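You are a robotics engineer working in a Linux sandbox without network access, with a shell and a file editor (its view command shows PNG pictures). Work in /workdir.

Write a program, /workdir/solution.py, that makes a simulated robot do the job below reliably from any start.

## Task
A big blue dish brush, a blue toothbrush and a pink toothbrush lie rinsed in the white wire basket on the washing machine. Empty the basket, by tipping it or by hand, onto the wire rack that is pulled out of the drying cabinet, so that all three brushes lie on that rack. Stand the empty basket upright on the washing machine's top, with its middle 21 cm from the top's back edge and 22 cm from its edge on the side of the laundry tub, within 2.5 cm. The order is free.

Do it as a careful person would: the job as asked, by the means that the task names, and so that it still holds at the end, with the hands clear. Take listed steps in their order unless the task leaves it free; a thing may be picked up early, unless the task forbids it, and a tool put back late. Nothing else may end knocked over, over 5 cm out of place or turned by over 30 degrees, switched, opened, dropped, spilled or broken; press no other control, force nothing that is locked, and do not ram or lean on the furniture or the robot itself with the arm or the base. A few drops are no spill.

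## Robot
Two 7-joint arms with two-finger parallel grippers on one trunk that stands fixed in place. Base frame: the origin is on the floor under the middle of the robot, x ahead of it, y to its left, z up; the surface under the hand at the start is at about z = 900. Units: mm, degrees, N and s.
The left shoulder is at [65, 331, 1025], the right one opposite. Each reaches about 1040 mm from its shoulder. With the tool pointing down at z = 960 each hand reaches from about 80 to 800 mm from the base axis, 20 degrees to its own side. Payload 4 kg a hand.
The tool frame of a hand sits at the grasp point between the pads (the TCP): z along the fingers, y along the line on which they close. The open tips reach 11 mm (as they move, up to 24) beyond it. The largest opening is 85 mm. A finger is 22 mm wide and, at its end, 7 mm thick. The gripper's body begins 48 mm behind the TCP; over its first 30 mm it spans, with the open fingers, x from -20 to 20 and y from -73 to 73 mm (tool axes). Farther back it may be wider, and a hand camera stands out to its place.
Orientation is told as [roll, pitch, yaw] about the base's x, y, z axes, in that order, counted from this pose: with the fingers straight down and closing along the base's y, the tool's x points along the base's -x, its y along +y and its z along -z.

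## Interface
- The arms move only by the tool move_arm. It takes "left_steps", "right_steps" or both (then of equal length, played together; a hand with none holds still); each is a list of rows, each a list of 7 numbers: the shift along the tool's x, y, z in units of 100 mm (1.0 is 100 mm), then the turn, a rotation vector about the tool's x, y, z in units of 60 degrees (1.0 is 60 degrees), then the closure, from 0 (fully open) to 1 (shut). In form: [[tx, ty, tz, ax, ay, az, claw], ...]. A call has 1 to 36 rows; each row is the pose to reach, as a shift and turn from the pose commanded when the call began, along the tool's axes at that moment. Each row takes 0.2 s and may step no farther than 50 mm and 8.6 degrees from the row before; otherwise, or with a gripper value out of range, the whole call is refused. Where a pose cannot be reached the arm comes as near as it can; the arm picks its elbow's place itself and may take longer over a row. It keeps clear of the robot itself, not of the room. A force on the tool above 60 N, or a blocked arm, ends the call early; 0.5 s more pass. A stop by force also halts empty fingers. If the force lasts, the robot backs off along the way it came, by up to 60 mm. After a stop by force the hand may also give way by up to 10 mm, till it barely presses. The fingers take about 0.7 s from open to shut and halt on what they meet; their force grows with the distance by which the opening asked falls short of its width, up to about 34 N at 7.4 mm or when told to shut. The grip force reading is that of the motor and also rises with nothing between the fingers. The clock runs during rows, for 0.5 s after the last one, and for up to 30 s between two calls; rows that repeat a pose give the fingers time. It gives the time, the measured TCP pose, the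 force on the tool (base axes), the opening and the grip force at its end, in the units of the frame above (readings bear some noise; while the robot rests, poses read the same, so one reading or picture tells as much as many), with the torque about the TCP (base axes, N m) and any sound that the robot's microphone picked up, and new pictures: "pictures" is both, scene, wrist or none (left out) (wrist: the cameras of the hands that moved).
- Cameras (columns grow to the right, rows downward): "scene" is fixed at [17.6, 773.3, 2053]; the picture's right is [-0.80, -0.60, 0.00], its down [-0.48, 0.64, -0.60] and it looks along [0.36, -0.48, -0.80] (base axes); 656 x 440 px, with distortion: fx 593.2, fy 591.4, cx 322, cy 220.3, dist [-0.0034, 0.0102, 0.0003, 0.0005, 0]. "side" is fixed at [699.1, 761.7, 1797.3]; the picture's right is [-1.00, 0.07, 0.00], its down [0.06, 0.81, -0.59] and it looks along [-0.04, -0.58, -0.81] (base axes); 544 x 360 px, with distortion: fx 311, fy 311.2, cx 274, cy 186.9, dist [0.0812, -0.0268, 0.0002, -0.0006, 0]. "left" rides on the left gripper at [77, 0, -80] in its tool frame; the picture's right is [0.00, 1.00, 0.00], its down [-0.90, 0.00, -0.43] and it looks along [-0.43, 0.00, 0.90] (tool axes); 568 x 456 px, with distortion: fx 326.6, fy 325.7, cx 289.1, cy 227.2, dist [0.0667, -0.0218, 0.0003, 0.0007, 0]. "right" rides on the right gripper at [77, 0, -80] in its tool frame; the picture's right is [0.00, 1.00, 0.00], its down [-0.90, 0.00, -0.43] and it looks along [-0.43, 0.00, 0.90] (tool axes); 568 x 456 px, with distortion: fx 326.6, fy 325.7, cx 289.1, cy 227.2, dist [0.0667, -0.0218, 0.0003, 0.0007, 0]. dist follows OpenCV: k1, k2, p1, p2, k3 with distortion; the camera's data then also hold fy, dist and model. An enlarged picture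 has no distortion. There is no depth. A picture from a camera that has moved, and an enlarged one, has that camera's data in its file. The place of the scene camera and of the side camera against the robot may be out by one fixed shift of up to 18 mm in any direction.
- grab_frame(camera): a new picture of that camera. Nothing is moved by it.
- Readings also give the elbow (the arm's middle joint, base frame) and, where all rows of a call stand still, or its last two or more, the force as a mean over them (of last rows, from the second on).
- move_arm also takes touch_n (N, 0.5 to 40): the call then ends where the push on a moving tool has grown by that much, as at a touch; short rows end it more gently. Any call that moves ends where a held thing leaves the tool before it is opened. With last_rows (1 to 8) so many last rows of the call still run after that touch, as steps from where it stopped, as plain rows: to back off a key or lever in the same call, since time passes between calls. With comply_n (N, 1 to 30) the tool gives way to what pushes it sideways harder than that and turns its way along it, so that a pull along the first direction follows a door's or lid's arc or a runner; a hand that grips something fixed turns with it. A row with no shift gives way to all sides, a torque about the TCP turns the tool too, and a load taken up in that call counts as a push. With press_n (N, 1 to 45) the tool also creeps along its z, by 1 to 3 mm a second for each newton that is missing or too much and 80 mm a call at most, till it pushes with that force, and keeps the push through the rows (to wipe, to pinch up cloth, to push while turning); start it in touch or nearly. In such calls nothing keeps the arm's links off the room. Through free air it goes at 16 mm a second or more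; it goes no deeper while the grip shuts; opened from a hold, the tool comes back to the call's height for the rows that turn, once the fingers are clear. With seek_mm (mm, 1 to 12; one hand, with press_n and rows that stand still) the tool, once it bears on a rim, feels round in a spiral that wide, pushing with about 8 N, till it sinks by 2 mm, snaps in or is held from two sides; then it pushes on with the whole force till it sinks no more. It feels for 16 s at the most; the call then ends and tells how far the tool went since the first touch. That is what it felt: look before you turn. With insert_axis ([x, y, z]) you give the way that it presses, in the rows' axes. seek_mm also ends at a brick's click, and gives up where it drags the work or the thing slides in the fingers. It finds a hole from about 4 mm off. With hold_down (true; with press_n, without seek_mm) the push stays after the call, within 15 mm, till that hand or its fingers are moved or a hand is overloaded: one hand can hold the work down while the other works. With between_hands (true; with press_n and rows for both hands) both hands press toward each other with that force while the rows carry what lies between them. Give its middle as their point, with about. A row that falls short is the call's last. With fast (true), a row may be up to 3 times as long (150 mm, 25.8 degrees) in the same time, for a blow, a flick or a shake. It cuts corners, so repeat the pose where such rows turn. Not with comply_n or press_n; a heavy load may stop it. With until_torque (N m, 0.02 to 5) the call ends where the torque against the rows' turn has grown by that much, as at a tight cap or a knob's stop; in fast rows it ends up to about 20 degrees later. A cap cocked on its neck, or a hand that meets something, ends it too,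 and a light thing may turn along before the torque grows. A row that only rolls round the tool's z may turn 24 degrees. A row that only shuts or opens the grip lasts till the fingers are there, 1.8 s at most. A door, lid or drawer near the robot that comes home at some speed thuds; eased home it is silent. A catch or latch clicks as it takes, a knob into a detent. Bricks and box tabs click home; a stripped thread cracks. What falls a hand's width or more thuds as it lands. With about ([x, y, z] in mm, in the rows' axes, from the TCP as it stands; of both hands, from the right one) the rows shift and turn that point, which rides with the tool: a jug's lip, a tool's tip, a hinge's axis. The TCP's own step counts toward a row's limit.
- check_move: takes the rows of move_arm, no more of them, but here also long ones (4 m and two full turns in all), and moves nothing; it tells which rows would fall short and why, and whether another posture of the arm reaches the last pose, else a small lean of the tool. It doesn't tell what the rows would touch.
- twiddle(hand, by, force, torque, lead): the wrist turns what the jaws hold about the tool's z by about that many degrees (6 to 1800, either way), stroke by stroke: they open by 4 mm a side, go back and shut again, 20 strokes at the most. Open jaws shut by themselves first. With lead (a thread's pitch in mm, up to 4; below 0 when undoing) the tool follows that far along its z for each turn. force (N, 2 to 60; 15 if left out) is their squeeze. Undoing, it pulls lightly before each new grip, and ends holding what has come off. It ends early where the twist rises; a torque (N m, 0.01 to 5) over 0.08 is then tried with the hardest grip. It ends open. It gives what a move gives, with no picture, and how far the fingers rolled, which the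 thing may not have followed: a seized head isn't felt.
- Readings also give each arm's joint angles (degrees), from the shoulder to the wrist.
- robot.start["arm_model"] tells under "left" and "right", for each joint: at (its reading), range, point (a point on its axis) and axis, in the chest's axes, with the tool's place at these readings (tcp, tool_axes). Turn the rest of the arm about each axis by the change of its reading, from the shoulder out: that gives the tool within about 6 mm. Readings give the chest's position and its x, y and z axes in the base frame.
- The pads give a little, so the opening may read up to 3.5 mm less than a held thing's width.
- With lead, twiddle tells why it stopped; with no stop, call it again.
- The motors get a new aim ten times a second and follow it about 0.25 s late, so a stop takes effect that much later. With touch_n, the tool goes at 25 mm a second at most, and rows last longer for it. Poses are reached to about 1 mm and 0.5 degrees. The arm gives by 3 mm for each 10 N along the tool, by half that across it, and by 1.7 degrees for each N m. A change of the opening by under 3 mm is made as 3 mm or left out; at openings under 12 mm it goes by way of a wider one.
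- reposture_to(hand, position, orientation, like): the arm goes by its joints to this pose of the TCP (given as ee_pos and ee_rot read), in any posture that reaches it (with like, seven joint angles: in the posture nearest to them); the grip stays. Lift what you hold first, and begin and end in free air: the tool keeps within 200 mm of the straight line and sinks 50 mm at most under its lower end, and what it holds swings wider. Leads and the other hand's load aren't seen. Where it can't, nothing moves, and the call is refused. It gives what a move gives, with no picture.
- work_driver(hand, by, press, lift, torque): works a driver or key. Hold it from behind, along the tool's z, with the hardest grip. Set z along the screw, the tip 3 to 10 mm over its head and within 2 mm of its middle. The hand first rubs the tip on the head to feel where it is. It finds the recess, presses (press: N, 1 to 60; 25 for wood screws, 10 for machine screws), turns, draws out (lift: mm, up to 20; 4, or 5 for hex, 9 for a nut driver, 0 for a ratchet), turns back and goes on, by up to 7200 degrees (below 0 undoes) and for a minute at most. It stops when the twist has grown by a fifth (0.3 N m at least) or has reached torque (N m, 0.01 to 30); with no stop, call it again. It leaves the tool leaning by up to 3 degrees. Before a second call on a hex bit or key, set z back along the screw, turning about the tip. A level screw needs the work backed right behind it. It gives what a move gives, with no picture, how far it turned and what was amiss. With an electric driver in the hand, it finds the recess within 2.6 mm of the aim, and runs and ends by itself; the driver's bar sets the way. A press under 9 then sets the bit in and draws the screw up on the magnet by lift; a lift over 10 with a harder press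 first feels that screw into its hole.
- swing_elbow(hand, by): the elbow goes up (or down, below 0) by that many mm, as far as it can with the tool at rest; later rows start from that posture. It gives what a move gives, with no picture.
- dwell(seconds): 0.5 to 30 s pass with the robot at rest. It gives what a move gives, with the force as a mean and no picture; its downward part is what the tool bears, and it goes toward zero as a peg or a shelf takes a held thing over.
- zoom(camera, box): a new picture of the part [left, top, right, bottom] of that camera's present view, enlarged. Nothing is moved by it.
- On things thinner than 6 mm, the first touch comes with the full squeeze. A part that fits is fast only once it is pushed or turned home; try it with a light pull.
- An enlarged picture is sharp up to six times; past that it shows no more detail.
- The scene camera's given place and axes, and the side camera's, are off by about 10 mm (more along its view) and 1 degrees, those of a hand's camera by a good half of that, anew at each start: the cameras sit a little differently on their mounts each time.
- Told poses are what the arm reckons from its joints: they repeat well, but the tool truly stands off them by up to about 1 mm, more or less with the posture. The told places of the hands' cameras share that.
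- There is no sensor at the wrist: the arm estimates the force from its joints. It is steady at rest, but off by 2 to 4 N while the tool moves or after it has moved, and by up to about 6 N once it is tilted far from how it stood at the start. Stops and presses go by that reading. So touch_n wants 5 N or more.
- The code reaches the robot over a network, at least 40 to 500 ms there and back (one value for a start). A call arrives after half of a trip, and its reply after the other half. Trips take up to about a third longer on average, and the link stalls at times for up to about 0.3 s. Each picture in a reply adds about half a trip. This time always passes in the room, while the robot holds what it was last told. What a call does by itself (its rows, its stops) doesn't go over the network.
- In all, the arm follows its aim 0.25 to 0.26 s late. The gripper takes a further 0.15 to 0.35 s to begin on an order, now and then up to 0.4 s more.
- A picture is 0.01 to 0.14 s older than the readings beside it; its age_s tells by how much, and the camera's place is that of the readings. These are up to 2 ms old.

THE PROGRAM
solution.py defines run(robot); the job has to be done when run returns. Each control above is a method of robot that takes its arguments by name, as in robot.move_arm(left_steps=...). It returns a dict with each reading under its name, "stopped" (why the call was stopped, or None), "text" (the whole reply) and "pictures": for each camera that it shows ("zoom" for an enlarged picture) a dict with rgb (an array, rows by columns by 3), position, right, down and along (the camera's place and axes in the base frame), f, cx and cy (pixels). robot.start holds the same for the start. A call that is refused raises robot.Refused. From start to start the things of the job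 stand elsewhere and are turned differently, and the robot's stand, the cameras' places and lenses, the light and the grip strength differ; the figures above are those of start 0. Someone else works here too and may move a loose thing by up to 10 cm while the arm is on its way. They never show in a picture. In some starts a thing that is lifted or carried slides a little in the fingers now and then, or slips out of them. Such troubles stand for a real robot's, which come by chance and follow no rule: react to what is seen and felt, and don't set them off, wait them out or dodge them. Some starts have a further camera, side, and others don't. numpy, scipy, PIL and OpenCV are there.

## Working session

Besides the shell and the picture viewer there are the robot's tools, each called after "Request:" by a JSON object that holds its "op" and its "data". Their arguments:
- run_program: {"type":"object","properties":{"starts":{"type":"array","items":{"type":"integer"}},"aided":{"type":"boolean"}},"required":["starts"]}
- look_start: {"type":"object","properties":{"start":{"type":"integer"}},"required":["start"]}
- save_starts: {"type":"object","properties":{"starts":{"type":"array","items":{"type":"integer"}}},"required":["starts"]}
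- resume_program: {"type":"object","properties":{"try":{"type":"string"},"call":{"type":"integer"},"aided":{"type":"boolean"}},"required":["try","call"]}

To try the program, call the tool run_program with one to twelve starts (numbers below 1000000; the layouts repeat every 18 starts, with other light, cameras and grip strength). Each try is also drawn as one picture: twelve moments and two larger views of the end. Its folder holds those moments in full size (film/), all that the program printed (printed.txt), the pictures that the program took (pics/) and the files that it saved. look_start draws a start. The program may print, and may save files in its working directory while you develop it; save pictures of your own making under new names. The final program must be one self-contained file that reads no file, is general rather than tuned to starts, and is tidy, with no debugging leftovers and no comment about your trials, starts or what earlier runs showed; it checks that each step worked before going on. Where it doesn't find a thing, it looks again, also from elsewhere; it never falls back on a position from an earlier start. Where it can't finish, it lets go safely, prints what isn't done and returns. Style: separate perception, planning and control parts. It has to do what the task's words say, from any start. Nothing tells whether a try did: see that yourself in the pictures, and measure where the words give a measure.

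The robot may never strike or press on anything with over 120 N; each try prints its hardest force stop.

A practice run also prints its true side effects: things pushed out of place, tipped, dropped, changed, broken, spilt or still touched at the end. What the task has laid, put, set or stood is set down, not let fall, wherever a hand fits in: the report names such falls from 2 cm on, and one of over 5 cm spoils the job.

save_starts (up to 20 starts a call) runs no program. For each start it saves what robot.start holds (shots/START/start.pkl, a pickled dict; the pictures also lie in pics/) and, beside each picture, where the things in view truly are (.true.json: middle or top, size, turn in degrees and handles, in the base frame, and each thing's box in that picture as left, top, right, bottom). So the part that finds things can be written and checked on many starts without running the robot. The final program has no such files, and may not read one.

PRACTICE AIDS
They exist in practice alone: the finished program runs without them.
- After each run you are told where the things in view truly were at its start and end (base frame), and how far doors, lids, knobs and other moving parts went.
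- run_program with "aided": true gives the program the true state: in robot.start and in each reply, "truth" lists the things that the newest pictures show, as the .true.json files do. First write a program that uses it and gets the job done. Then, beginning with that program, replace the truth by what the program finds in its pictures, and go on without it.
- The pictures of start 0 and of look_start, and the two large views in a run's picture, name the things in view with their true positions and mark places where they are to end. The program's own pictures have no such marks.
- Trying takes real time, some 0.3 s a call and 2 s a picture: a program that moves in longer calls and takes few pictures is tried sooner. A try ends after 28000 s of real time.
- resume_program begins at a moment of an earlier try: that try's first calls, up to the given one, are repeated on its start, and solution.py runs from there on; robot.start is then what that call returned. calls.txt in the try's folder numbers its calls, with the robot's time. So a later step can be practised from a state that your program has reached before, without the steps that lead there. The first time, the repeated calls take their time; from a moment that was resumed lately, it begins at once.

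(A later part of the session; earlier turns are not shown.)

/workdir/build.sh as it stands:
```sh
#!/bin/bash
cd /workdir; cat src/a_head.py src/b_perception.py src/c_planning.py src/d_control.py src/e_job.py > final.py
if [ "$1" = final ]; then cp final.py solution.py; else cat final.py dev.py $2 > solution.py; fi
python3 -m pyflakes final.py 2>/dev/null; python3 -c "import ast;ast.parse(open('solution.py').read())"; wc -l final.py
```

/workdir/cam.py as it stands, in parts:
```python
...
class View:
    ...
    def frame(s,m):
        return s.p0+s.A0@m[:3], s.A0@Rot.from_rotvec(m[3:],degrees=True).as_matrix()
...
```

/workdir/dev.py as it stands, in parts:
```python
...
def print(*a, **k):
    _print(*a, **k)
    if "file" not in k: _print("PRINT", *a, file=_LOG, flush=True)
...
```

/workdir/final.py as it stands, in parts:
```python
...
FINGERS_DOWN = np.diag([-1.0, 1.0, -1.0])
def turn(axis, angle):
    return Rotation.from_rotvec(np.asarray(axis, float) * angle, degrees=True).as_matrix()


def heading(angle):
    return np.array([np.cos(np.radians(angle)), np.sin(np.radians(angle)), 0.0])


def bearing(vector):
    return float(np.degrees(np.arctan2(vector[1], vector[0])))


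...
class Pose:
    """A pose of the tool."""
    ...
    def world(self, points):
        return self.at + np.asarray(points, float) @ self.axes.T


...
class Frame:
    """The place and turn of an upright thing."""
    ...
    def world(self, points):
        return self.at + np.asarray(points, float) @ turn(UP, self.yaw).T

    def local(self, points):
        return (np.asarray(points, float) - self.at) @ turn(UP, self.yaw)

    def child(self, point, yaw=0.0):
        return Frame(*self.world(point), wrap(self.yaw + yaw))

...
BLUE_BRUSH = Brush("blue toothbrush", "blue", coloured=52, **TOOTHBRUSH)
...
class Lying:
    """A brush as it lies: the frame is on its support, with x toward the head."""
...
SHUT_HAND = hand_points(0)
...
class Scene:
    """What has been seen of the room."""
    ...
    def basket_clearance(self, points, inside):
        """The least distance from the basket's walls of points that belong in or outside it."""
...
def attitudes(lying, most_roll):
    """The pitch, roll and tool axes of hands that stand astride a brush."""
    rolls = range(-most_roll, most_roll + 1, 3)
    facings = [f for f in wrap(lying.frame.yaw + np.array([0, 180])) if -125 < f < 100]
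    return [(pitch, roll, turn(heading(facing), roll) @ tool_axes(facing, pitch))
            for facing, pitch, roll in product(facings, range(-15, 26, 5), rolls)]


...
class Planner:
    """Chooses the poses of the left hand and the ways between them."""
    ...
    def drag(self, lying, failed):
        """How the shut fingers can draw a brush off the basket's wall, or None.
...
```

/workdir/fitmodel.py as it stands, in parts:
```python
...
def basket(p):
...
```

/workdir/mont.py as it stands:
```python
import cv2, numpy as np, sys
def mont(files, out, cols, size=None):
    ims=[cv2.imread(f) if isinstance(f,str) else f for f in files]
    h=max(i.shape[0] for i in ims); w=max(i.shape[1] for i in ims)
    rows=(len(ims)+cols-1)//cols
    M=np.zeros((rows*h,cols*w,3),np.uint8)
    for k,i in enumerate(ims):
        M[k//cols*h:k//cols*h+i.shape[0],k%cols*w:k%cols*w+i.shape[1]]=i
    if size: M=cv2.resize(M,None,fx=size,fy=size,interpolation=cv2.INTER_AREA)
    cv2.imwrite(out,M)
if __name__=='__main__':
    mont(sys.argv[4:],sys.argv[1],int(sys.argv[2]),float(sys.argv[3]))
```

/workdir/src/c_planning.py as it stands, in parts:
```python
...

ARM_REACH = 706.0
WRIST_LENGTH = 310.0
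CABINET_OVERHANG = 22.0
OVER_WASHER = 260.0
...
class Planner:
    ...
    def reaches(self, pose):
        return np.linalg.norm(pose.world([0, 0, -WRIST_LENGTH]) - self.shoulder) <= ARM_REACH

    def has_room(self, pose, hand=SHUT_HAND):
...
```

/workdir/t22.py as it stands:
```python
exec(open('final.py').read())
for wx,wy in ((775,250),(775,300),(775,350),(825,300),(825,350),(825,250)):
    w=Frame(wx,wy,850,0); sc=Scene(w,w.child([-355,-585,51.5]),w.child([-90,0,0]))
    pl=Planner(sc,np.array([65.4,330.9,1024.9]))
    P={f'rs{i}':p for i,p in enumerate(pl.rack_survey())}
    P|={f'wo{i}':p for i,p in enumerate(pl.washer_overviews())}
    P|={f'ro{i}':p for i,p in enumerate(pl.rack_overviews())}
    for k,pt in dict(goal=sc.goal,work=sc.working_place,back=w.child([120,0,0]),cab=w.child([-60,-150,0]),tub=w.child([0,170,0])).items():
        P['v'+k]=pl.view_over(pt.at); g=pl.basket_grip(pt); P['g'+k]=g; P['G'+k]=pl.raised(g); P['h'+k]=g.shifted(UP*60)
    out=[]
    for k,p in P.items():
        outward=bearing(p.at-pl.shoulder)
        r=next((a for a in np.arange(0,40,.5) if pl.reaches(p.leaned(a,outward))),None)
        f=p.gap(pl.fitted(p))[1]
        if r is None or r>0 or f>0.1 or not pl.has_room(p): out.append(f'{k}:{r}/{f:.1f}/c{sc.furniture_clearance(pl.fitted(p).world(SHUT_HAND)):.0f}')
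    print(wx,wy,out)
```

```bash
cd /workdir && cat vw.py && cut -c1-230 runs/031_start39/dev.txt | sed -n '60,260p'
```

```text
import pickle,sys,cv2
from mont import mont
# usage: vw.py cols scale RUN:i,j RUN:k ...
ims=[]
for a in sys.argv[3:]:
    run,idx=a.split(':'); V=pickle.load(open(f'runs/{run}/views.pkl','rb'))
    for i in map(int,idx.split(',')):
        im=cv2.cvtColor(V[i]['pic']['rgb'],cv2.COLOR_RGB2BGR); cv2.putText(im,f'{run[4:]} {i}',(8,24),0,.7,(0,0,255),2); ims.append(im)
mont(ims,'v/a.png',int(sys.argv[1]),float(sys.argv[2]))
44 move 14 T t 137.8 [322.5, -255.2, 924.4] [3.1, 0.2, 90.3] w 15.2 F [0.3, -0.7, 0.5] q [56.0, 55.0, -26.0, 44.0, 18.0, 84.0, 16.0] stopped in row 14 (left hand): the force on the tool changed
45 move 1  t 139.0 [322.5, -255.2, 924.3] [3.1, 0.2, 90.4] w 27.9 F [0.6, -0.8, -0.2] q [56.0, 55.0, -26.0, 44.0, 18.0, 84.0, 16.0] 
46 move 7  t 141.3 [309.7, -205.4, 1160.6] [-0.2, 25.2, 90.0] w 85.1 F [0.1, -0.5, -0.8] q [39.0, 26.0, -35.0, 62.0, 6.0, 73.0, 21.0] 
47 picture 12
    find_brushes dish [249.0, -263.2, 901.5] -91.8 | pink [322.4, -263.5, 901.5] -89.3 (1.1s)
48 move 18  t 147.4 [630.5, 174.5, 1149.8] [-0.2, 24.7, 179.9] w 85.1 F [0.1, -1.1, -1.0] q [12.0, 22.0, -11.0, 66.0, 14.0, 70.0, -24.0] 
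49 picture 13
    find_outline B [689.9, 170.9, 851.6] 1.2 s0.91 v0.87 [-1.7, 4.8, 3.6, 0.1, 0.4, -0.2] (1.8s)
    find_brushes blue [699.1, 164.5, 856.0] 2.1 (1.3s)
    grip blue toothbrush [709.1, 164.9, 879.4] z[0.0, 0.0, -1.0] face 2 merit 9.8 (0.1s)
50 move 5  t 154.0 [708.7, 164.7, 1111.0] [4.0, 13.5, -177.7] w 26.8 F [-0.8, 0.4, -0.3] q [11.0, 44.0, -11.0, 31.0, 9.0, 91.0, -19.0] 
51 move 2 T t 157.4 [708.9, 165.0, 1051.0] [2.3, 8.0, -177.6] w 26.8 F [-1.0, -0.4, 0.9] q [11.0, 49.0, -11.0, 32.0, 9.0, 92.0, -19.0] 
52 picture 14
    sideways_error 0.25 (0.0s)
53 move 3 T t 163.4 [708.8, 165.2, 933.9] [0.1, -0.1, -177.7] w 26.8 F [-0.2, -0.6, -0.7] q [12.0, 58.0, -10.0, 33.0, 8.0, 89.0, -19.0] 
54 picture 15
    sideways_error None (0.0s)
PRINT Trying again: the blue toothbrush is no longer where it was seen.
55 move 5  t 166.0 [709.3, 163.9, 1109.7] [3.9, 13.4, -177.3] w 26.8 F [1.3, -1.0, -1.5] q [11.0, 44.0, -13.0, 31.0, 10.0, 92.0, -20.0] 
56 move 4  t 168.7 [629.4, 171.7, 1150.7] [0.0, 25.0, -179.9] w 85.1 F [1.3, 1.0, 0.4] q [12.0, 22.0, -12.0, 66.0, 15.0, 70.0, -25.0] 
57 picture 16
    find_outline B [689.9, 170.9, 851.6] 1.2 s0.92 v0.88 [-1.7, 4.8, 3.6, 0.1, 0.4, -0.2] (2.0s)
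    find_brushes blue [630.0, 126.2, 856.0] 13.4 (1.3s)
    grip blue toothbrush [654.8, 134.5, 883.4] z[-0.23, -0.16, -0.96] face 12 merit 4.4 (0.1s)
58 move 7  t 175.7 [655.2, 134.5, 1110.1] [14.4, -0.7, -169.7] w 27.3 F [0.2, -1.7, 0.4] q [7.0, 45.0, -16.0, 30.0, -2.0, 100.0, -29.0] 
59 move 3 T t 179.0 [654.6, 134.2, 1049.3] [11.0, -6.1, -169.1] w 27.3 F [-0.3, -0.8, 0.4] q [8.0, 50.0, -15.0, 31.0, -1.0, 100.0, -30.0] 
60 picture 17
    sideways_error 1.5 (0.0s)
61 move 3 T t 184.8 [655.3, 133.8, 939.0] [7.1, -14.1, -168.3] w 27.3 F [0.0, 0.1, 0.5] q [9.0, 60.0, -14.0, 31.0, -1.0, 99.0, -30.0] 
62 picture 18
    sideways_error 1.75 (0.0s)
63 move 1  t 186.4 [654.0, 136.5, 928.6] [6.1, -14.8, -168.1] w 27.3 F [-0.7, -0.3, -1.4] q [9.0, 61.0, -13.0, 31.0, -1.0, 99.0, -29.0] 
64 move 1 T t 188.8 [654.6, 136.8, 891.8] [6.1, -14.8, -168.1] w 27.3 F [-1.3, -1.6, -0.8] q [9.0, 62.0, -13.0, 36.0, -1.0, 93.0, -29.0] 
65 move 14 T t 192.0 [654.8, 136.4, 883.2] [6.1, -14.8, -168.1] w 27.5 F [-2.6, -1.5, 0.1] q [9.0, 62.0, -13.0, 36.0, -1.0, 92.0, -28.0] stopped in row 12 (left hand): the force on the tool changed
66 move 1  t 193.1 [654.3, 136.4, 883.2] [6.1, -14.7, -168.1] w 27.3 F [-0.6, -2.1, 1.4] q [9.0, 62.0, -13.0, 37.0, -1.0, 92.0, -28.0] 
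67 move 1  t 195.0 [654.3, 136.6, 883.2] [5.9, -15.1, -168.2] w 12.3 F [-0.8, -0.1, 1.9] q [9.0, 62.0, -13.0, 36.0, -1.0, 93.0, -28.0] 
    laying_pose [363.6, -291.5, 928.9] z[0.04, -0.04, -1.0] (0.1s)
68 move 31  t 196.9 [653.8, 136.4, 1034.1] [10.4, -7.6, -168.9] w 0.0 F [-0.1, 0.2, -1.5] q [8.0, 51.0, -14.0, 31.0, -2.0, 100.0, -29.0] stopped in row 5 (left hand): the held thing left the tool; 
69 move 1  t 198.4 [653.8, 136.5, 1034.4] [10.5, -7.6, -168.9] w 26.8 F [0.2, 0.3, -1.6] q [8.0, 51.0, -14.0, 31.0, -2.0, 100.0, -29.0] 
PRINT Trying again: what the hand held has left the fingers.
70 move 2  t 199.6 [653.4, 137.1, 1109.0] [14.2, -0.4, -169.2] w 26.8 F [1.3, 0.3, -0.8] q [8.0, 44.0, -14.0, 32.0, -3.0, 98.0, -29.0] 
71 move 6  t 201.8 [630.0, 170.7, 1150.5] [0.1, 25.1, 180.0] w 85.1 F [-0.1, -0.8, 0.0] q [14.0, 22.0, -10.0, 66.0, 14.0, 70.0, -24.0] 
72 picture 19
    find_outline B [691.1, 168.5, 852.0] 1.7 s0.93 v0.88 [-1.7, 4.8, 3.6, 0.1, 0.4, -0.2] (1.9s)
    find_brushes blue [631.3, 123.2, 856.0] 15.9 (1.3s)
    grip blue toothbrush [653.7, 131.9, 882.9] z[-0.14, -0.15, -0.98] face 15 merit 4.9 (0.1s)
73 move 7  t 208.8 [653.1, 131.6, 1110.0] [12.2, -0.6, -165.7] w 27.3 F [0.8, -1.5, 0.5] q [10.0, 45.0, -12.0, 30.0, -2.0, 100.0, -33.0] 
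74 move 2 T t 212.1 [654.2, 131.5, 1049.3] [9.2, -5.7, -165.4] w 27.3 F [-0.6, 0.0, 0.7] q [10.0, 50.0, -12.0, 31.0, -2.0, 100.0, -33.0] 
75 picture 20
    sideways_error 1.25 (0.0s)
76 move 3 T t 218.0 [653.2, 132.5, 938.1] [5.9, -9.7, -165.2] w 27.3 F [-0.7, -0.9, 0.5] q [10.0, 55.0, -11.0, 41.0, -1.0, 90.0, -32.0] 
77 picture 21
    sideways_error 1.5 (0.0s)
78 move 1  t 219.6 [653.3, 133.4, 928.8] [6.0, -10.3, -165.3] w 27.3 F [-1.9, 0.4, -0.6] q [10.0, 55.0, -11.0, 42.0, -1.0, 89.0, -32.0] 
79 move 1 T t 222.0 [654.1, 133.7, 890.6] [6.2, -9.8, -165.4] w 27.3 F [-1.5, -1.1, -0.3] q [9.0, 56.0, -11.0, 47.0, -1.0, 83.0, -31.0] 
80 move 14 T t 225.4 [653.3, 133.6, 882.7] [6.1, -9.8, -164.8] w 27.3 F [-1.1, -1.1, 1.0] q [9.0, 56.0, -11.0, 48.0, -1.0, 82.0, -31.0] stopped in row 12 (left hand): the force on the tool changed
81 move 1  t 226.4 [653.4, 133.5, 882.7] [6.2, -9.8, -164.9] w 27.3 F [-1.1, -1.2, 2.0] q [9.0, 56.0, -11.0, 48.0, -1.0, 81.0, -31.0] 
82 move 1  t 227.8 [653.6, 133.4, 882.5] [6.2, -9.7, -164.9] w 13.2 F [-0.5, -0.7, 2.2] q [9.0, 56.0, -11.0, 48.0, -1.0, 81.0, -31.0] 
    laying_pose [363.6, -289.3, 928.4] z[0.0, -0.05, -1.0] (0.1s)
83 move 31  t 231.0 [636.5, 132.2, 1213.6] [17.5, 9.5, -167.6] w 0.0 F [0.1, -0.4, 0.9] q [9.0, 35.0, -12.0, 30.0, -4.0, 98.0, -30.0] stopped in row 10 (left hand): the held thing left the tool;
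84 move 1  t 232.7 [636.5, 132.1, 1213.6] [17.5, 9.5, -167.5] w 26.8 F [0.1, -0.3, 0.9] q [9.0, 35.0, -12.0, 31.0, -4.0, 98.0, -30.0] 
PRINT Trying again: what the hand held has left the fingers.
85 move 1  t 233.8 [636.4, 132.1, 1213.6] [17.5, 9.5, -167.5] w 26.8 F [0.2, -0.3, 0.8] q [9.0, 35.0, -12.0, 31.0, -4.0, 98.0, -30.0] 
86 move 5  t 236.2 [631.2, 168.5, 1149.6] [0.3, 25.0, 180.0] w 85.1 F [0.8, -1.2, 0.9] q [15.0, 22.0, -8.0, 66.0, 13.0, 69.0, -24.0] 
87 picture 22
    find_outline B [692.4, 166.7, 851.5] 2.3 s0.93 v0.88 [-1.7, 4.8, 3.6, 0.1, 0.4, -0.2] (1.9s)
    find_brushes blue [668.7, 73.6, 856.0] 3.8 (1.2s)
    grip None (0.1s)
    drag None (0.5s)
88 move 2  t 241.8 [632.7, 167.1, 1150.7] [-0.3, 25.2, 179.8] w 85.1 F [0.6, -1.1, 1.3] q [15.0, 22.0, -8.0, 65.0, 13.0, 70.0, -24.0] 
89 picture 23
    find_outline B [692.1, 166.5, 851.5] 2.3 s0.93 v0.88 [-1.7, 4.8, 3.6, 0.1, 0.4, -0.2] (2.0s)
90 move 4  t 246.7 [679.1, 265.7, 1109.5] [0.0, 37.6, -177.5] w 42.5 F [1.5, 0.0, 1.3] q [6.0, 18.0, -5.0, 85.0, 14.0, 41.0, -20.0] 
91 move 2  t 248.0 [680.3, 266.3, 1052.1] [0.1, 38.2, -177.7] w 42.5 F [0.5, -0.3, 1.3] q [7.0, 20.0, -3.0, 93.0, 17.0, 30.0, -23.0] 
92 picture 24
    find_outline B [692.0, 166.2, 853.6] 2.3 s0.89 v0.43 [-1.7, 4.8, 3.6, 0.1, 0.4, -0.2] (1.8s)
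93 move 2 T t 253.7 [680.8, 266.0, 991.8] [0.2, 38.2, -177.8] w 42.5 F [2.0, -0.7, 1.4] q [10.0, 24.0, 0.0, 99.0, 20.0, 20.0, -28.0] 
94 move 1  t 255.3 [680.7, 266.3, 991.5] [0.1, 38.1, -177.8] w 4.0 F [2.0, -0.8, 1.6] q [9.0, 24.0, 0.0, 99.0, 20.0, 20.0, -28.0] 
95 move 11  t 258.6 [669.4, 379.7, 1006.5] [-0.4, 37.9, -179.9] w 4.0 F [0.6, -0.2, -4.1] q [-18.0, 23.0, -16.0, 100.0, 9.0, 21.0, -2.0] 
96 move 1 T t 259.7 [671.7, 379.6, 1000.2] [0.4, 38.1, -179.9] w 4.0 F [1.1, 0.3, -2.5] q [-20.0, 24.0, -17.0, 100.0, 8.0, 20.0, -1.0] 
97 move 14 T t 261.8 [671.0, 379.7, 998.3] [0.7, 38.1, -179.7] w 4.0 F [-0.6, -0.3, 1.2] q [-20.0, 24.0, -18.0, 100.0, 8.0, 19.0, -0.0] stopped in row 6 (left hand): the force on the tool changed 
98 move 1  t 264.1 [671.2, 380.1, 998.5] [0.7, 38.1, -179.8] w 42.9 F [0.5, -0.1, 0.9] q [-20.0, 24.0, -18.0, 100.0, 8.0, 19.0, -0.0] 
99 move 6  t 266.5 [619.6, 276.9, 1149.1] [-0.7, 24.9, 179.9] w 85.1 F [0.9, -0.5, 0.7] q [-5.0, 18.0, -18.0, 73.0, 12.0, 66.0, -14.0] 
100 picture 25
    find_outline B [678.3, 279.9, 851.9] 0.2 s0.94 v0.88 [-1.7, 4.8, 3.6, 0.1, 0.4, -0.2] (2.0s)
    find_brushes blue [650.9, 187.5, 856.0] 0.9 (1.1s)
    grip None (0.1s)
    drag None (0.5s)
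PRINT No further brush was found in the hand's reach.
101 move 4  t 272.4 [629.2, 331.1, 1179.2] [0.4, 45.0, -179.5] w 85.1 F [2.9, -1.1, 1.2] q [-16.0, 6.0, -18.0, 92.0, 4.0, 37.0, -3.0] 
102 picture 26
103 move 8  t 275.6 [399.1, 252.4, 1199.6] [-0.3, 47.8, 179.7] w 85.1 F [2.3, -1.1, 0.3] q [-14.0, -29.0, -21.0, 114.0, -4.0, 46.0, -7.0] 
104 repo 0  t 278.2 [398.9, 252.3, 1199.2] [-0.6, 47.9, 179.3] w 85.1 F [1.4, -0.6, 1.1] q [22.0, -26.0, -6.0, 115.0, 24.0, 49.0, -37.0] 
105 picture 27
    find_outline W [774.2, 249.8, 850.0] 0.2 s0.91 v0.72 [-1.7, 4.8, 3.6, 0.1, 0.4, -0.2] (1.1s)
106 move 7  t 282.6 [618.5, 280.7, 1149.7] [0.3, 24.9, -179.6] w 85.1 F [2.8, 0.8, 1.1] q [17.0, 16.0, 16.0, 74.0, -3.0, 66.0, -3.0] 
107 picture 28
    find_outline B [678.4, 279.8, 852.0] 0.2 s0.93 v0.88 [-1.7, 4.8, 3.6, 0.1, 0.4, -0.2] (1.1s)
108 move 4  t 286.5 [669.4, 378.4, 1110.9] [0.0, 37.7, -180.0] w 42.0 F [0.7, -1.0, -0.5] q [4.0, 16.0, 14.0, 88.0, -14.0, 40.0, 16.0] 
109 move 2  t 287.9 [669.8, 380.6, 1051.5] [0.1, 38.4, -179.4] w 42.0 F [1.9, 0.3, 1.4] q [2.0, 18.0, 12.0, 96.0, -18.0, 28.0, 20.0] 
110 picture 29
    find_outline B [678.3, 279.4, 853.2] 0.3 s0.86 v0.43 [-1.7, 4.8, 3.6, 0.1, 0.4, -0.2] (1.4s)
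111 move 2 T t 293.2 [670.7, 380.2, 991.9] [-0.1, 37.9, -180.0] w 42.0 F [0.8, 0.1, 0.8] q [-2.0, 23.0, 6.0, 102.0, -21.0, 19.0, 25.0] 
112 move 1  t 295.0 [670.7, 380.1, 992.1] [-0.1, 37.9, -180.0] w 4.0 F [1.4, -0.2, 0.6] q [-2.0, 23.0, 6.0, 102.0, -21.0, 19.0, 25.0] 
113 move 14  t 298.8 [829.6, 428.7, 1005.5] [0.0, 38.3, -179.6] w 4.0 F [1.0, -0.6, -3.8] q [-4.0, 42.0, 13.0, 64.0, -24.0, 38.0, 24.0] 
114 move 1 T t 299.9 [829.6, 427.6, 1000.3] [0.2, 37.7, 180.0] w 4.0 F [1.3, 0.1, -4.1] q [-4.0, 43.0, 12.0, 64.0, -24.0, 39.0, 24.0] 
115 move 14 T t 303.0 [829.9, 428.1, 992.0] [0.6, 37.8, -179.8] w 4.0 F [3.2, -1.5, 0.3] q [-4.0, 43.0, 12.0, 64.0, -24.0, 37.0, 25.0] stopped in row 11 (left hand): the force on the tool changed
116 move 1  t 304.7 [829.5, 428.1, 992.1] [0.0, 37.9, -179.6] w 42.0 F [2.1, -0.4, 1.3] q [-4.0, 43.0, 12.0, 65.0, -24.0, 37.0, 24.0] 
117 move 7  t 307.8 [710.3, 327.0, 1148.1] [-0.2, 24.9, -179.9] w 85.1 F [0.4, -0.7, 1.0] q [9.0, 30.0, 19.0, 54.0, -12.0, 73.0, 6.0] 
118 picture 30
    find_outline B [837.1, 328.4, 851.6] 0.3 s0.95 v0.76 [-1.7, 4.8, 3.6, 0.1, 0.4, -0.2] (1.8s)
119 move 22  t 316.2 [309.0, -203.7, 1161.4] [-0.2, 25.0, 89.8] w 85.1 F [-0.1, 0.1, -0.5] q [53.0, 23.0, -8.0, 62.0, -9.0, 73.0, 31.0] 
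120 picture 31
    find_brushes dish [249.7, -262.8, 901.5] -90.7 | pink [322.2, -263.0, 901.5] -89.8 (1.0s)
PRINT Not done: the blue toothbrush is not on the rack.
```

```bash
cd /workdir && grep -n "fell short" runs/031_start38/dev.txt; grep -B32 -A22 "fell short" runs/031_start38/dev.txt | cut -c1-230
```

```text
134:PRINT Trying again: the hand fell short by 514 mm and 103 degrees.
    grip None (0.1s)
    drag pink toothbrush [658.1, 128.6, 880.5] z[0.15, -0.53, -0.84] way [-5.9, 58.2, 0.8] z[0.09, -0.16, -0.98] (0.6s)
70 move 7  t 221.5 [657.4, 128.9, 1110.2] [33.1, 4.5, -171.0] w 0.0 F [0.6, 0.6, -0.4] q [4.0, 34.0, -0.0, 56.0, -32.0, 79.0, -8.0] 
71 move 2 T t 224.8 [658.3, 128.8, 1050.0] [33.1, 4.5, -171.0] w 0.0 F [0.8, 0.5, 1.4] q [3.0, 36.0, -1.0, 65.0, -32.0, 70.0, -3.0] 
72 picture 20
    sideways_error 0.75 (0.0s)
73 move 3 T t 231.2 [657.2, 128.4, 935.6] [33.4, 4.0, -171.0] w 0.0 F [0.8, 0.7, -0.5] q [2.0, 41.0, -3.0, 77.0, -37.0, 56.0, 8.0] 
74 picture 21
    sideways_error 0.0 (0.0s)
75 move 1  t 233.1 [658.3, 128.9, 926.1] [32.7, 4.1, -170.6] w 0.0 F [0.5, 0.9, 0.4] q [3.0, 42.0, -2.0, 78.0, -37.0, 54.0, 8.0] 
76 move 1 T t 235.3 [658.2, 128.6, 896.6] [33.0, 4.4, -171.0] w 0.0 F [-0.2, 1.8, 0.0] q [2.0, 44.0, -4.0, 80.0, -38.0, 51.0, 11.0] 
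77 move 21 T t 239.4 [658.1, 127.9, 884.6] [33.3, 4.0, -171.0] w 0.0 F [0.6, 1.4, 0.9] q [1.0, 45.0, -4.0, 80.0, -38.0, 50.0, 12.0] stopped in row 16 (left hand): the force on the tool changed
78 move 19  t 244.3 [652.0, 186.8, 887.0] [10.0, 3.9, -172.6] w 0.0 F [-0.1, -1.4, 6.6] q [15.0, 44.0, 11.0, 73.0, -19.0, 59.0, -5.0] 
79 move 10  t 247.3 [613.3, 203.1, 1147.5] [-0.1, 24.9, 179.8] w 85.3 F [0.9, 0.4, -0.8] q [27.0, 18.0, 15.0, 72.0, 1.0, 66.0, -13.0] 
80 picture 22
    find_outline B [674.0, 203.9, 851.5] -0.3 s0.95 v0.86 [2.3, 0.5, -10.4, -0.4, 0.8, -0.2] (2.0s)
    find_brushes pink [585.4, 150.7, 856.0] 30.9 (1.2s)
    grip pink toothbrush [604.7, 165.0, 882.9] z[-0.1, -0.18, -0.98] face 30 merit 5.3 (0.1s)
81 move 8  t 254.9 [605.4, 165.0, 1109.7] [6.2, -9.8, -150.1] w 27.3 F [-1.1, 1.1, 1.2] q [15.0, 42.0, 14.0, 36.0, -21.0, 108.0, -40.0] 
82 move 2 T t 258.3 [604.6, 164.8, 1049.9] [6.2, -9.8, -150.2] w 27.3 F [-0.1, 0.8, 0.6] q [17.0, 40.0, 16.0, 50.0, -21.0, 96.0, -36.0] 
83 picture 23
    sideways_error 0.75 (0.0s)
84 move 3 T t 264.4 [604.0, 164.8, 937.2] [5.7, -10.0, -150.1] w 27.3 F [0.4, 1.0, 0.6] q [18.0, 43.0, 15.0, 65.0, -21.0, 79.0, -32.0] 
85 picture 24
    sideways_error 1.25 (0.0s)
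86 move 1  t 266.4 [604.4, 167.1, 928.5] [6.4, -10.3, -150.2] w 27.3 F [-0.4, 0.4, 0.5] q [18.0, 43.0, 15.0, 66.0, -22.0, 77.0, -31.0] 
87 move 1 T t 268.9 [603.6, 166.1, 889.9] [6.2, -9.8, -150.2] w 27.3 F [0.5, 0.6, 1.5] q [18.0, 45.0, 14.0, 70.0, -22.0, 71.0, -29.0] 
88 move 13 T t 272.3 [604.7, 165.8, 882.8] [5.9, -9.8, -149.8] w 27.5 F [-0.7, 1.3, 2.2] q [18.0, 46.0, 14.0, 70.0, -22.0, 71.0, -30.0] stopped in row 12 (left hand): the force on the tool changed
89 move 1  t 273.4 [604.9, 165.8, 882.8] [5.9, -9.8, -149.8] w 27.3 F [-0.6, 1.2, 3.2] q [18.0, 46.0, 14.0, 70.0, -22.0, 71.0, -30.0] 
90 move 1  t 275.1 [604.8, 165.8, 882.5] [5.9, -9.8, -149.8] w 13.2 F [-0.4, 1.7, 4.1] q [18.0, 46.0, 14.0, 70.0, -22.0, 71.0, -30.0] 
    laying_pose [323.2, -240.6, 927.4] z[-0.07, 0.11, -0.99] (0.1s)
91 move 33  t 279.9 [513.8, 173.9, 1212.9] [7.1, -7.7, -168.5] w 13.2 F [0.9, 0.2, 0.2] q [6.0, 31.0, -18.0, 35.0, -1.0, 117.0, -34.0] 
PRINT Trying again: the hand fell short by 514 mm and 103 degrees.
92 move 5  t 281.9 [581.5, 168.8, 1137.2] [6.3, -9.2, -154.8] w 0.0 F [1.3, 1.0, 0.5] q [6.0, 39.0, -14.0, 36.0, -2.0, 109.0, -44.0] stopped in row 5 (left hand): the held thing left the tool; 
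93 move 1  t 283.6 [581.5, 169.0, 1137.1] [6.3, -9.2, -154.8] w 26.9 F [1.4, 0.6, 0.2] q [6.0, 39.0, -14.0, 36.0, -2.0, 108.0, -44.0] 
PRINT Getting clear: what the hand held has left the fingers.
94 move 7  t 287.5 [614.5, 203.4, 1149.9] [0.0, 25.1, 180.0] w 84.8 F [-0.6, 0.0, -0.3] q [6.0, 18.0, -15.0, 71.0, 14.0, 68.0, -22.0] 
95 picture 25
    find_outline B [676.2, 200.8, 851.1] 0.6 s0.94 v0.86 [2.3, 0.5, -10.4, -0.4, 0.8, -0.2] (1.8s)
    find_brushes pink [567.6, 143.7, 856.0] -7.2 (1.1s)
    grip None (0.1s)
    drag pink toothbrush [600.7, 129.7, 880.4] z[-0.06, -0.45, -0.89] way [6.8, 54.1, 0.4] z[-0.03, -0.23, -0.97] (0.6s)
96 move 7  t 295.2 [600.6, 129.5, 1110.2] [26.9, 0.0, 172.7] w 0.0 F [1.1, 0.5, 1.3] q [-4.0, 38.0, -24.0, 49.0, -12.0, 91.0, -9.0] 
97 move 2 T t 298.6 [601.0, 129.8, 1050.3] [26.9, 0.0, 172.8] w 0.0 F [-0.8, 1.3, 1.0] q [-5.0, 39.0, -24.0, 60.0, -12.0, 81.0, -5.0] 
98 picture 26
    sideways_error 0.5 (0.0s)
99 move 3 T t 304.8 [600.0, 129.6, 934.7] [27.3, -0.3, 172.8] w 0.0 F [0.3, 0.8, 0.4] q [-6.0, 44.0, -24.0, 73.0, -12.0, 65.0, 1.0] 
100 picture 27
    sideways_error 0.5 (0.0s)
101 move 1  t 306.7 [600.4, 130.2, 925.9] [26.9, 0.0, 172.8] w 0.0 F [0.3, 1.7, 0.9] q [-6.0, 44.0, -24.0, 74.0, -12.0, 63.0, 2.0] 
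102 move 1 T t 308.9 [600.6, 130.2, 895.9] [26.9, 0.0, 172.8] w 0.0 F [0.8, 0.7, 0.6] q [-6.0, 46.0, -23.0, 76.0, -12.0, 59.0, 3.0] 
103 move 20 T t 313.6 [601.3, 130.1, 878.9] [26.9, 0.0, 172.8] w 0.0 F [0.2, 2.3, 1.8] q [-6.0, 47.0, -23.0, 77.0, -12.0, 57.0, 4.0] stopped in row 19 (left hand): the force on the tool changed
104 move 16  t 317.8 [608.1, 183.7, 881.8] [13.9, 0.2, 172.9] w 0.0 F [0.3, 0.0, 3.6] q [-1.0, 44.0, -16.0, 76.0, -3.0, 60.0, -2.0] 
105 move 11  t 321.1 [615.7, 200.6, 1150.4] [-0.2, 25.0, 179.9] w 85.3 F [1.2, 0.0, -0.3] q [11.0, 18.0, -9.0, 71.0, 12.0, 68.0, -21.0] 
106 picture 28
```

```bash
cd /workdir && python3 vw.py 2 1.3 031_start39:22,25,24,30 && cp v/a.png v/b.png && python3 vw.py 3 1 031_start42:$(python3 -c "
import pickle;V=pickle.load(open('runs/031_start42/views.pkl','rb'));print(','.join(str(i) for i,v in enumerate(V) if v['pic']['position'][1]<0 and i>3))")
```

```text
(no output)
```

View /workdir/v/b.png

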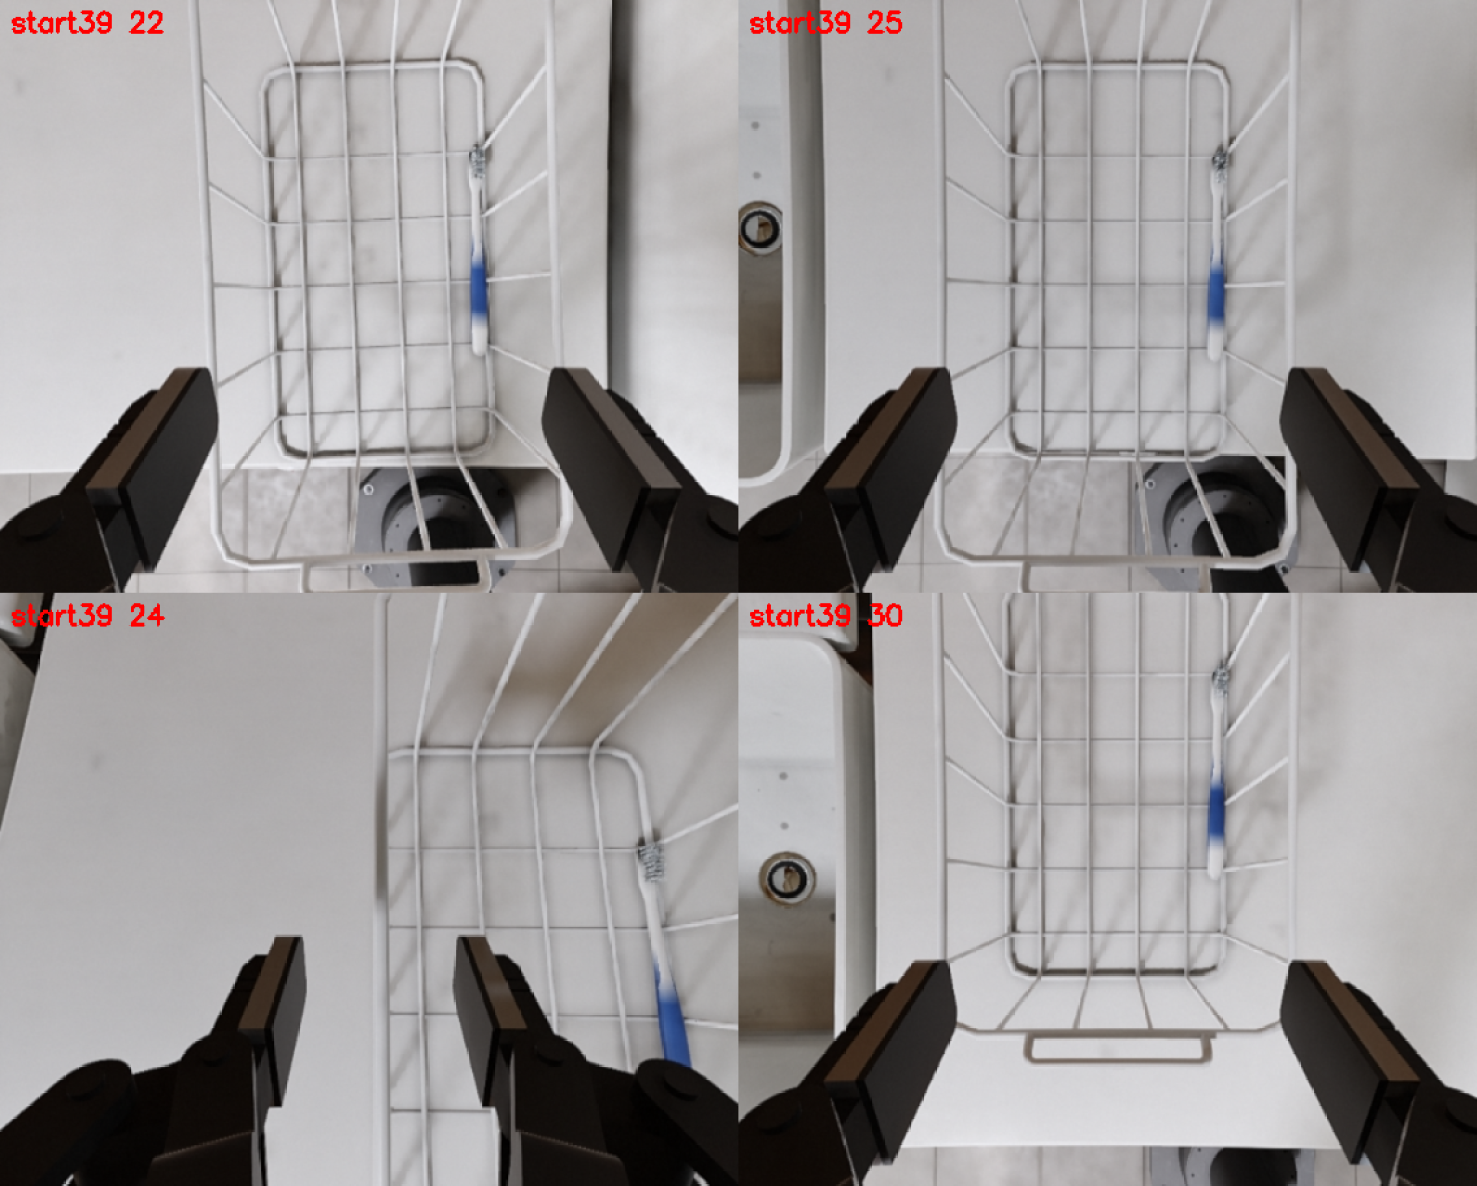

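View /workdir/v/a.png

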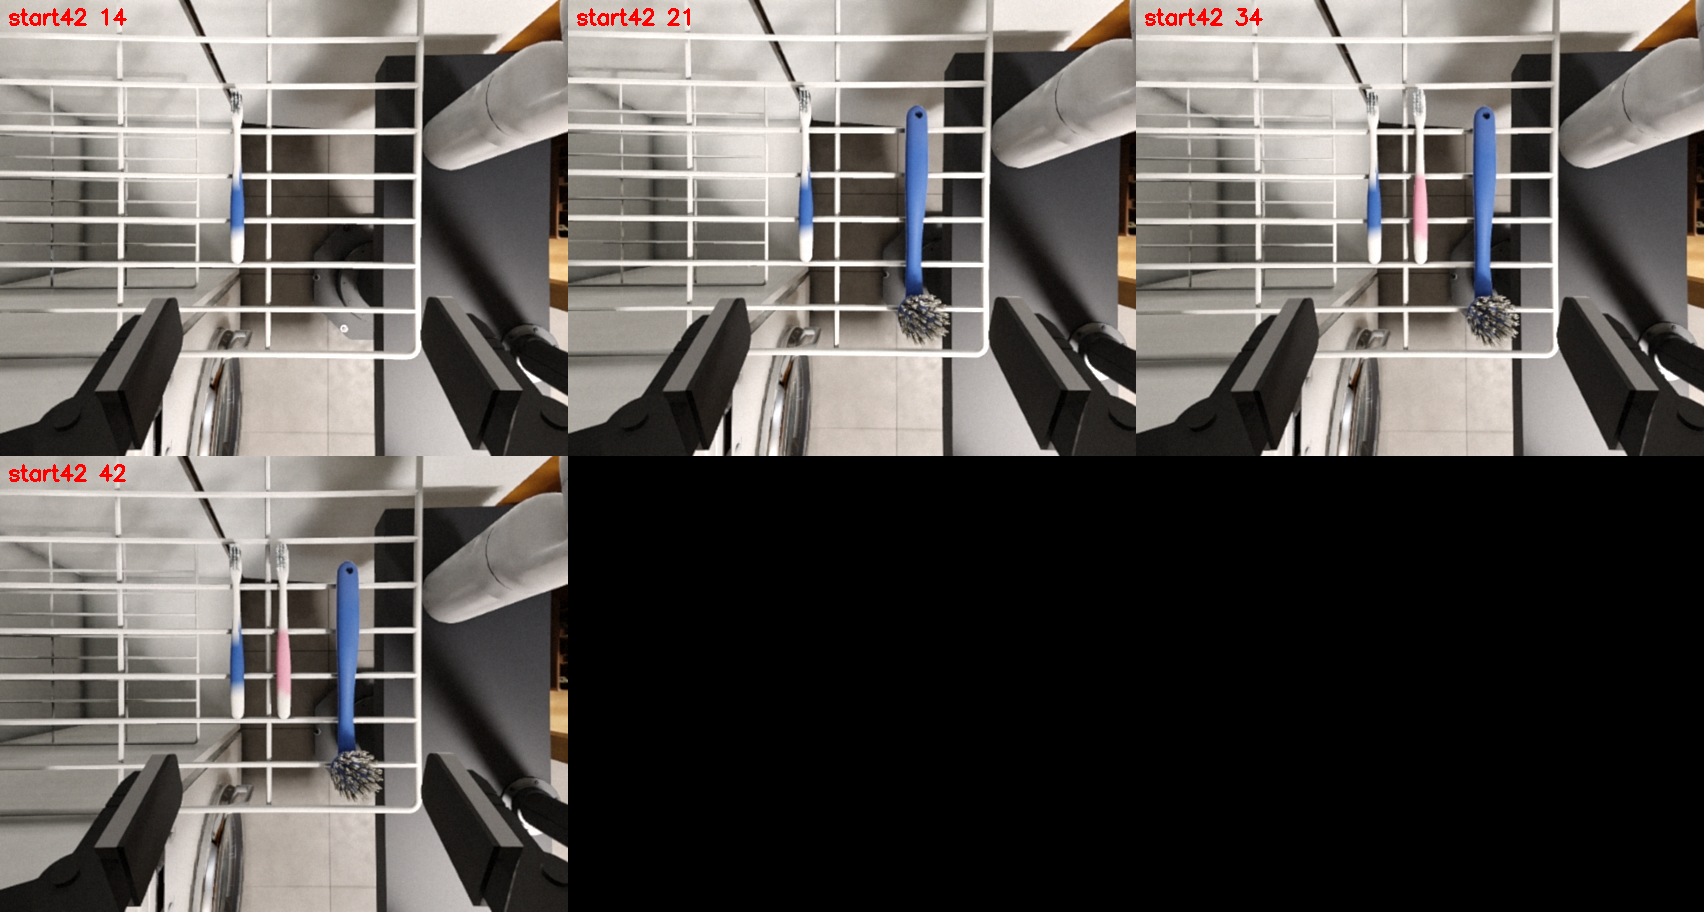

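```bash
cd /workdir && cat > t23.py <<'EOF'
exec(open('final.py').read())
import pickle
S=pickle.load(open('shots/0/start.pkl','rb'))
m=S['arm_model']['left']; print(m['range']); P=np.array(m['point']); print(np.round(P)); print([round(np.linalg.norm(P[a]-P[b]),1) for a,b in((1,3),(3,5))])
w=Frame(774.2,249.8,850,0.2); sc=Scene(w,w.child([-355,-585,51.5]),Frame(678.3,279.9,850,0.2))
pl=Planner(sc,np.array([65.4,330.9,1024.9]))
for y in (195,192,190,188,187.5,186,184):
    ly=Lying(BLUE_BRUSH,Frame(650.9,y,856,0.9))
    d=pl.drag(ly,[])
    best=[]
    for pitch,roll,axes in attitudes(ly,36):
        h=SHUT_HAND@axes[2]; edge=SHUT_HAND[h<h.min()+.5].mean(0)
        pose=Pose(ly.frame.world([35,0,0])-axes@edge,axes)
        best.append((round(sc.basket_clearance(pose.world(SHUT_HAND),True),1),pitch,roll))
    print(y,np.round(sc.basket.local(ly.frame.at),1),d and (np.round(d.pose.at,1),np.round(d.pose.axes[:,2],2)),sorted(best)[-2:])
EOF
python3 t23.py; grep -n "^91\|^ *91" runs/031_start38/calls.txt | cut -c1-400
```

```text
[[-175.0, 175.0], [-126.0, 126.0], [-175.0, 175.0], [2.0, 145.0], [-175.0, 175.0], [-117.0, 117.0], [-175.0, 175.0]]
[[  60.  330. -128.]
 [  65.  331.    0.]
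 [  66.  366.  208.]
 [  58.  394.  416.]
 [ 254.  325.  430.]
 [ 355.  293.  436.]
 [ 355.  292.  269.]]
[np.float64(420.9), np.float64(314.5)]
195 [-27.7 -84.8   6. ] (array([685.3, 202.5, 880.1]), array([ 0.01, -0.5 , -0.87])) [(np.float64(0.8), 20, -36), (np.float64(0.8), 25, -36)]
192 [-27.7 -87.8   6. ] (array([685.2, 202.5, 880.1]), array([ 0.01, -0.5 , -0.87])) [(np.float64(-2.2), 20, -36), (np.float64(-2.2), 25, -36)]
190 [-27.7 -89.8   6. ] (array([715.2, 204.3, 879.4]), array([ 0.01, -0.59, -0.81])) [(np.float64(-4.2), 20, -36), (np.float64(-4.2), 25, -36)]
188 [-27.7 -91.8   6. ] None [(np.float64(-6.2), 20, -36), (np.float64(-6.2), 25, -36)]
187.5 [-27.7 -92.3   6. ] None [(np.float64(-6.7), 20, -36), (np.float64(-6.7), 25, -36)]
186 [-27.7 -93.8   6. ] None [(np.float64(-8.2), 20, -36), (np.float64(-8.2), 25, -36)]
184 [-27.7 -95.8   6. ] None [(np.float64(-10.2), 20, -36), (np.float64(-10.2), 25, -36)]
91:91 279.9 s move_arm
```

```bash
cd /workdir && python3 - <<'EOF'
p='src/c_planning.py'; s=open(p).read()
s=s.replace('''ARM_REACH = 706.0
WRIST_LENGTH = 310.0
''','''UPPER_ARM = 421.0
FOREARM = 314.5
WRIST_LENGTH = 310.0
ARM_REACH = 706.0
WRIST_BEND = 112.0
''')
s=s.replace('''        return np.linalg.norm(pose.world([0, 0, -WRIST_LENGTH]) - self.shoulder) <= ARM_REACH
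''','''        """Whether the arm, with its elbow up, is long enough and its wrist bends far enough."""
        way = pose.world([0, 0, -WRIST_LENGTH]) - self.shoulder
        length = np.linalg.norm(way)
        if length > ARM_REACH:
            return False
        sag = np.arccos((FOREARM ** 2 + length ** 2 - UPPER_ARM ** 2) / (2 * FOREARM * length))
        forearm = turn(heading(bearing(way) + 90), np.degrees(sag)) @ way / length
        return forearm @ pose.axes[:, 2] > np.cos(np.radians(WRIST_BEND))
''')
open(p,'w').write(s)
EOF
./build.sh dev; cat > t24.py <<'EOF'
exec(open('final.py').read())
import re,glob,ast
sh=np.array([65.4,330.9,1024.9]); E=[]
for f in glob.glob('runs/03[01]*/dev.txt')+glob.glob('runs/02[67]*/dev.txt'):
    for l in open(f):
        m=re.match(r'\d+ move .* t [\d.]+ (\[.*?\]) (\[.*?\]) w .* q (\[.*?\])',l)
        if not m: continue
        at,rot,q=map(ast.literal_eval,m.groups())
        pose=Pose(np.array(at),Rotation.from_euler('xyz',rot,degrees=True).as_matrix()@FINGERS_DOWN)
        way=pose.world([0,0,-WRIST_LENGTH])-sh; length=np.linalg.norm(way)
        sag=np.arccos((FOREARM**2+length**2-UPPER_ARM**2)/(2*FOREARM*length))
        fa=turn(heading(bearing(way)+90),np.degrees(sag))@way/length
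        E.append((np.degrees(np.arccos(fa@pose.axes[:,2])),q[5],q[2],length))
E=np.array(E); print(len(E)); k=E[:,1]>95
print(np.percentile((E[:,1]-E[:,0])[k],[0,5,50,95,100])); print(np.round(E[np.argsort(-E[:,1])[:8]])); print(E[:,3].min())
EOF
python3 t24.py; python3 t22.py; python3 t21.py | head -11
```

```text
1367 final.py
2302
[-0.1213435   0.37466971  1.0995242   1.86054206  2.59233319]
[[117. 117. -18. 698.]
 [108. 109. -14. 696.]
 [108. 108. -14. 696.]
 [105. 108.  14. 698.]
 [103. 104.   4. 697.]
 [103. 104.   6. 704.]
 [102. 104.   7. 703.]
 [103. 104.   5. 697.]]
392.71344599497786
775 250 ['Gback:1.5/1.5/c17']
775 300 ['Gback:2.0/2.0/c18']
775 350 ['Gback:3.0/3.0/c20']
825 300 ['Ggoal:3.0/3.0/c31', 'gback:2.5/2.5/c66', 'Gback:10.5/10.5/c40', 'hback:6.0/6.0/c56', 'vtub:1.0/1.0/c35']
825 350 ['Ggoal:5.5/5.5/c33', 'hgoal:1.0/1.0/c74', 'gback:3.5/3.5/c69', 'Gback:12.0/12.0/c41', 'hback:7.5/7.5/c62', 'vtub:3.0/3.0/c39', 'Gtub:1.5/1.5/c55']
825 250 ['Ggoal:1.5/1.5/c30', 'gback:1.5/1.5/c64', 'Gback:10.0/10.0/c39', 'hback:5.5/5.5/c54']
hand furniture (12.1, 9)
brush furniture dish brush (10.6, 117)
on brushes (30.1, 121)
brush above basket (119.6, 139)
brush above rack dish brush (17.2, 93)
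-height over rack (-48.0, 0)
brush furniture blue toothbrush (8.3, 146)
brush above rack blue toothbrush (44.1, 107)
brush furniture pink toothbrush (16.8, 139)
brush above rack pink toothbrush (44.4, 76)
31.453703703703702 34
```

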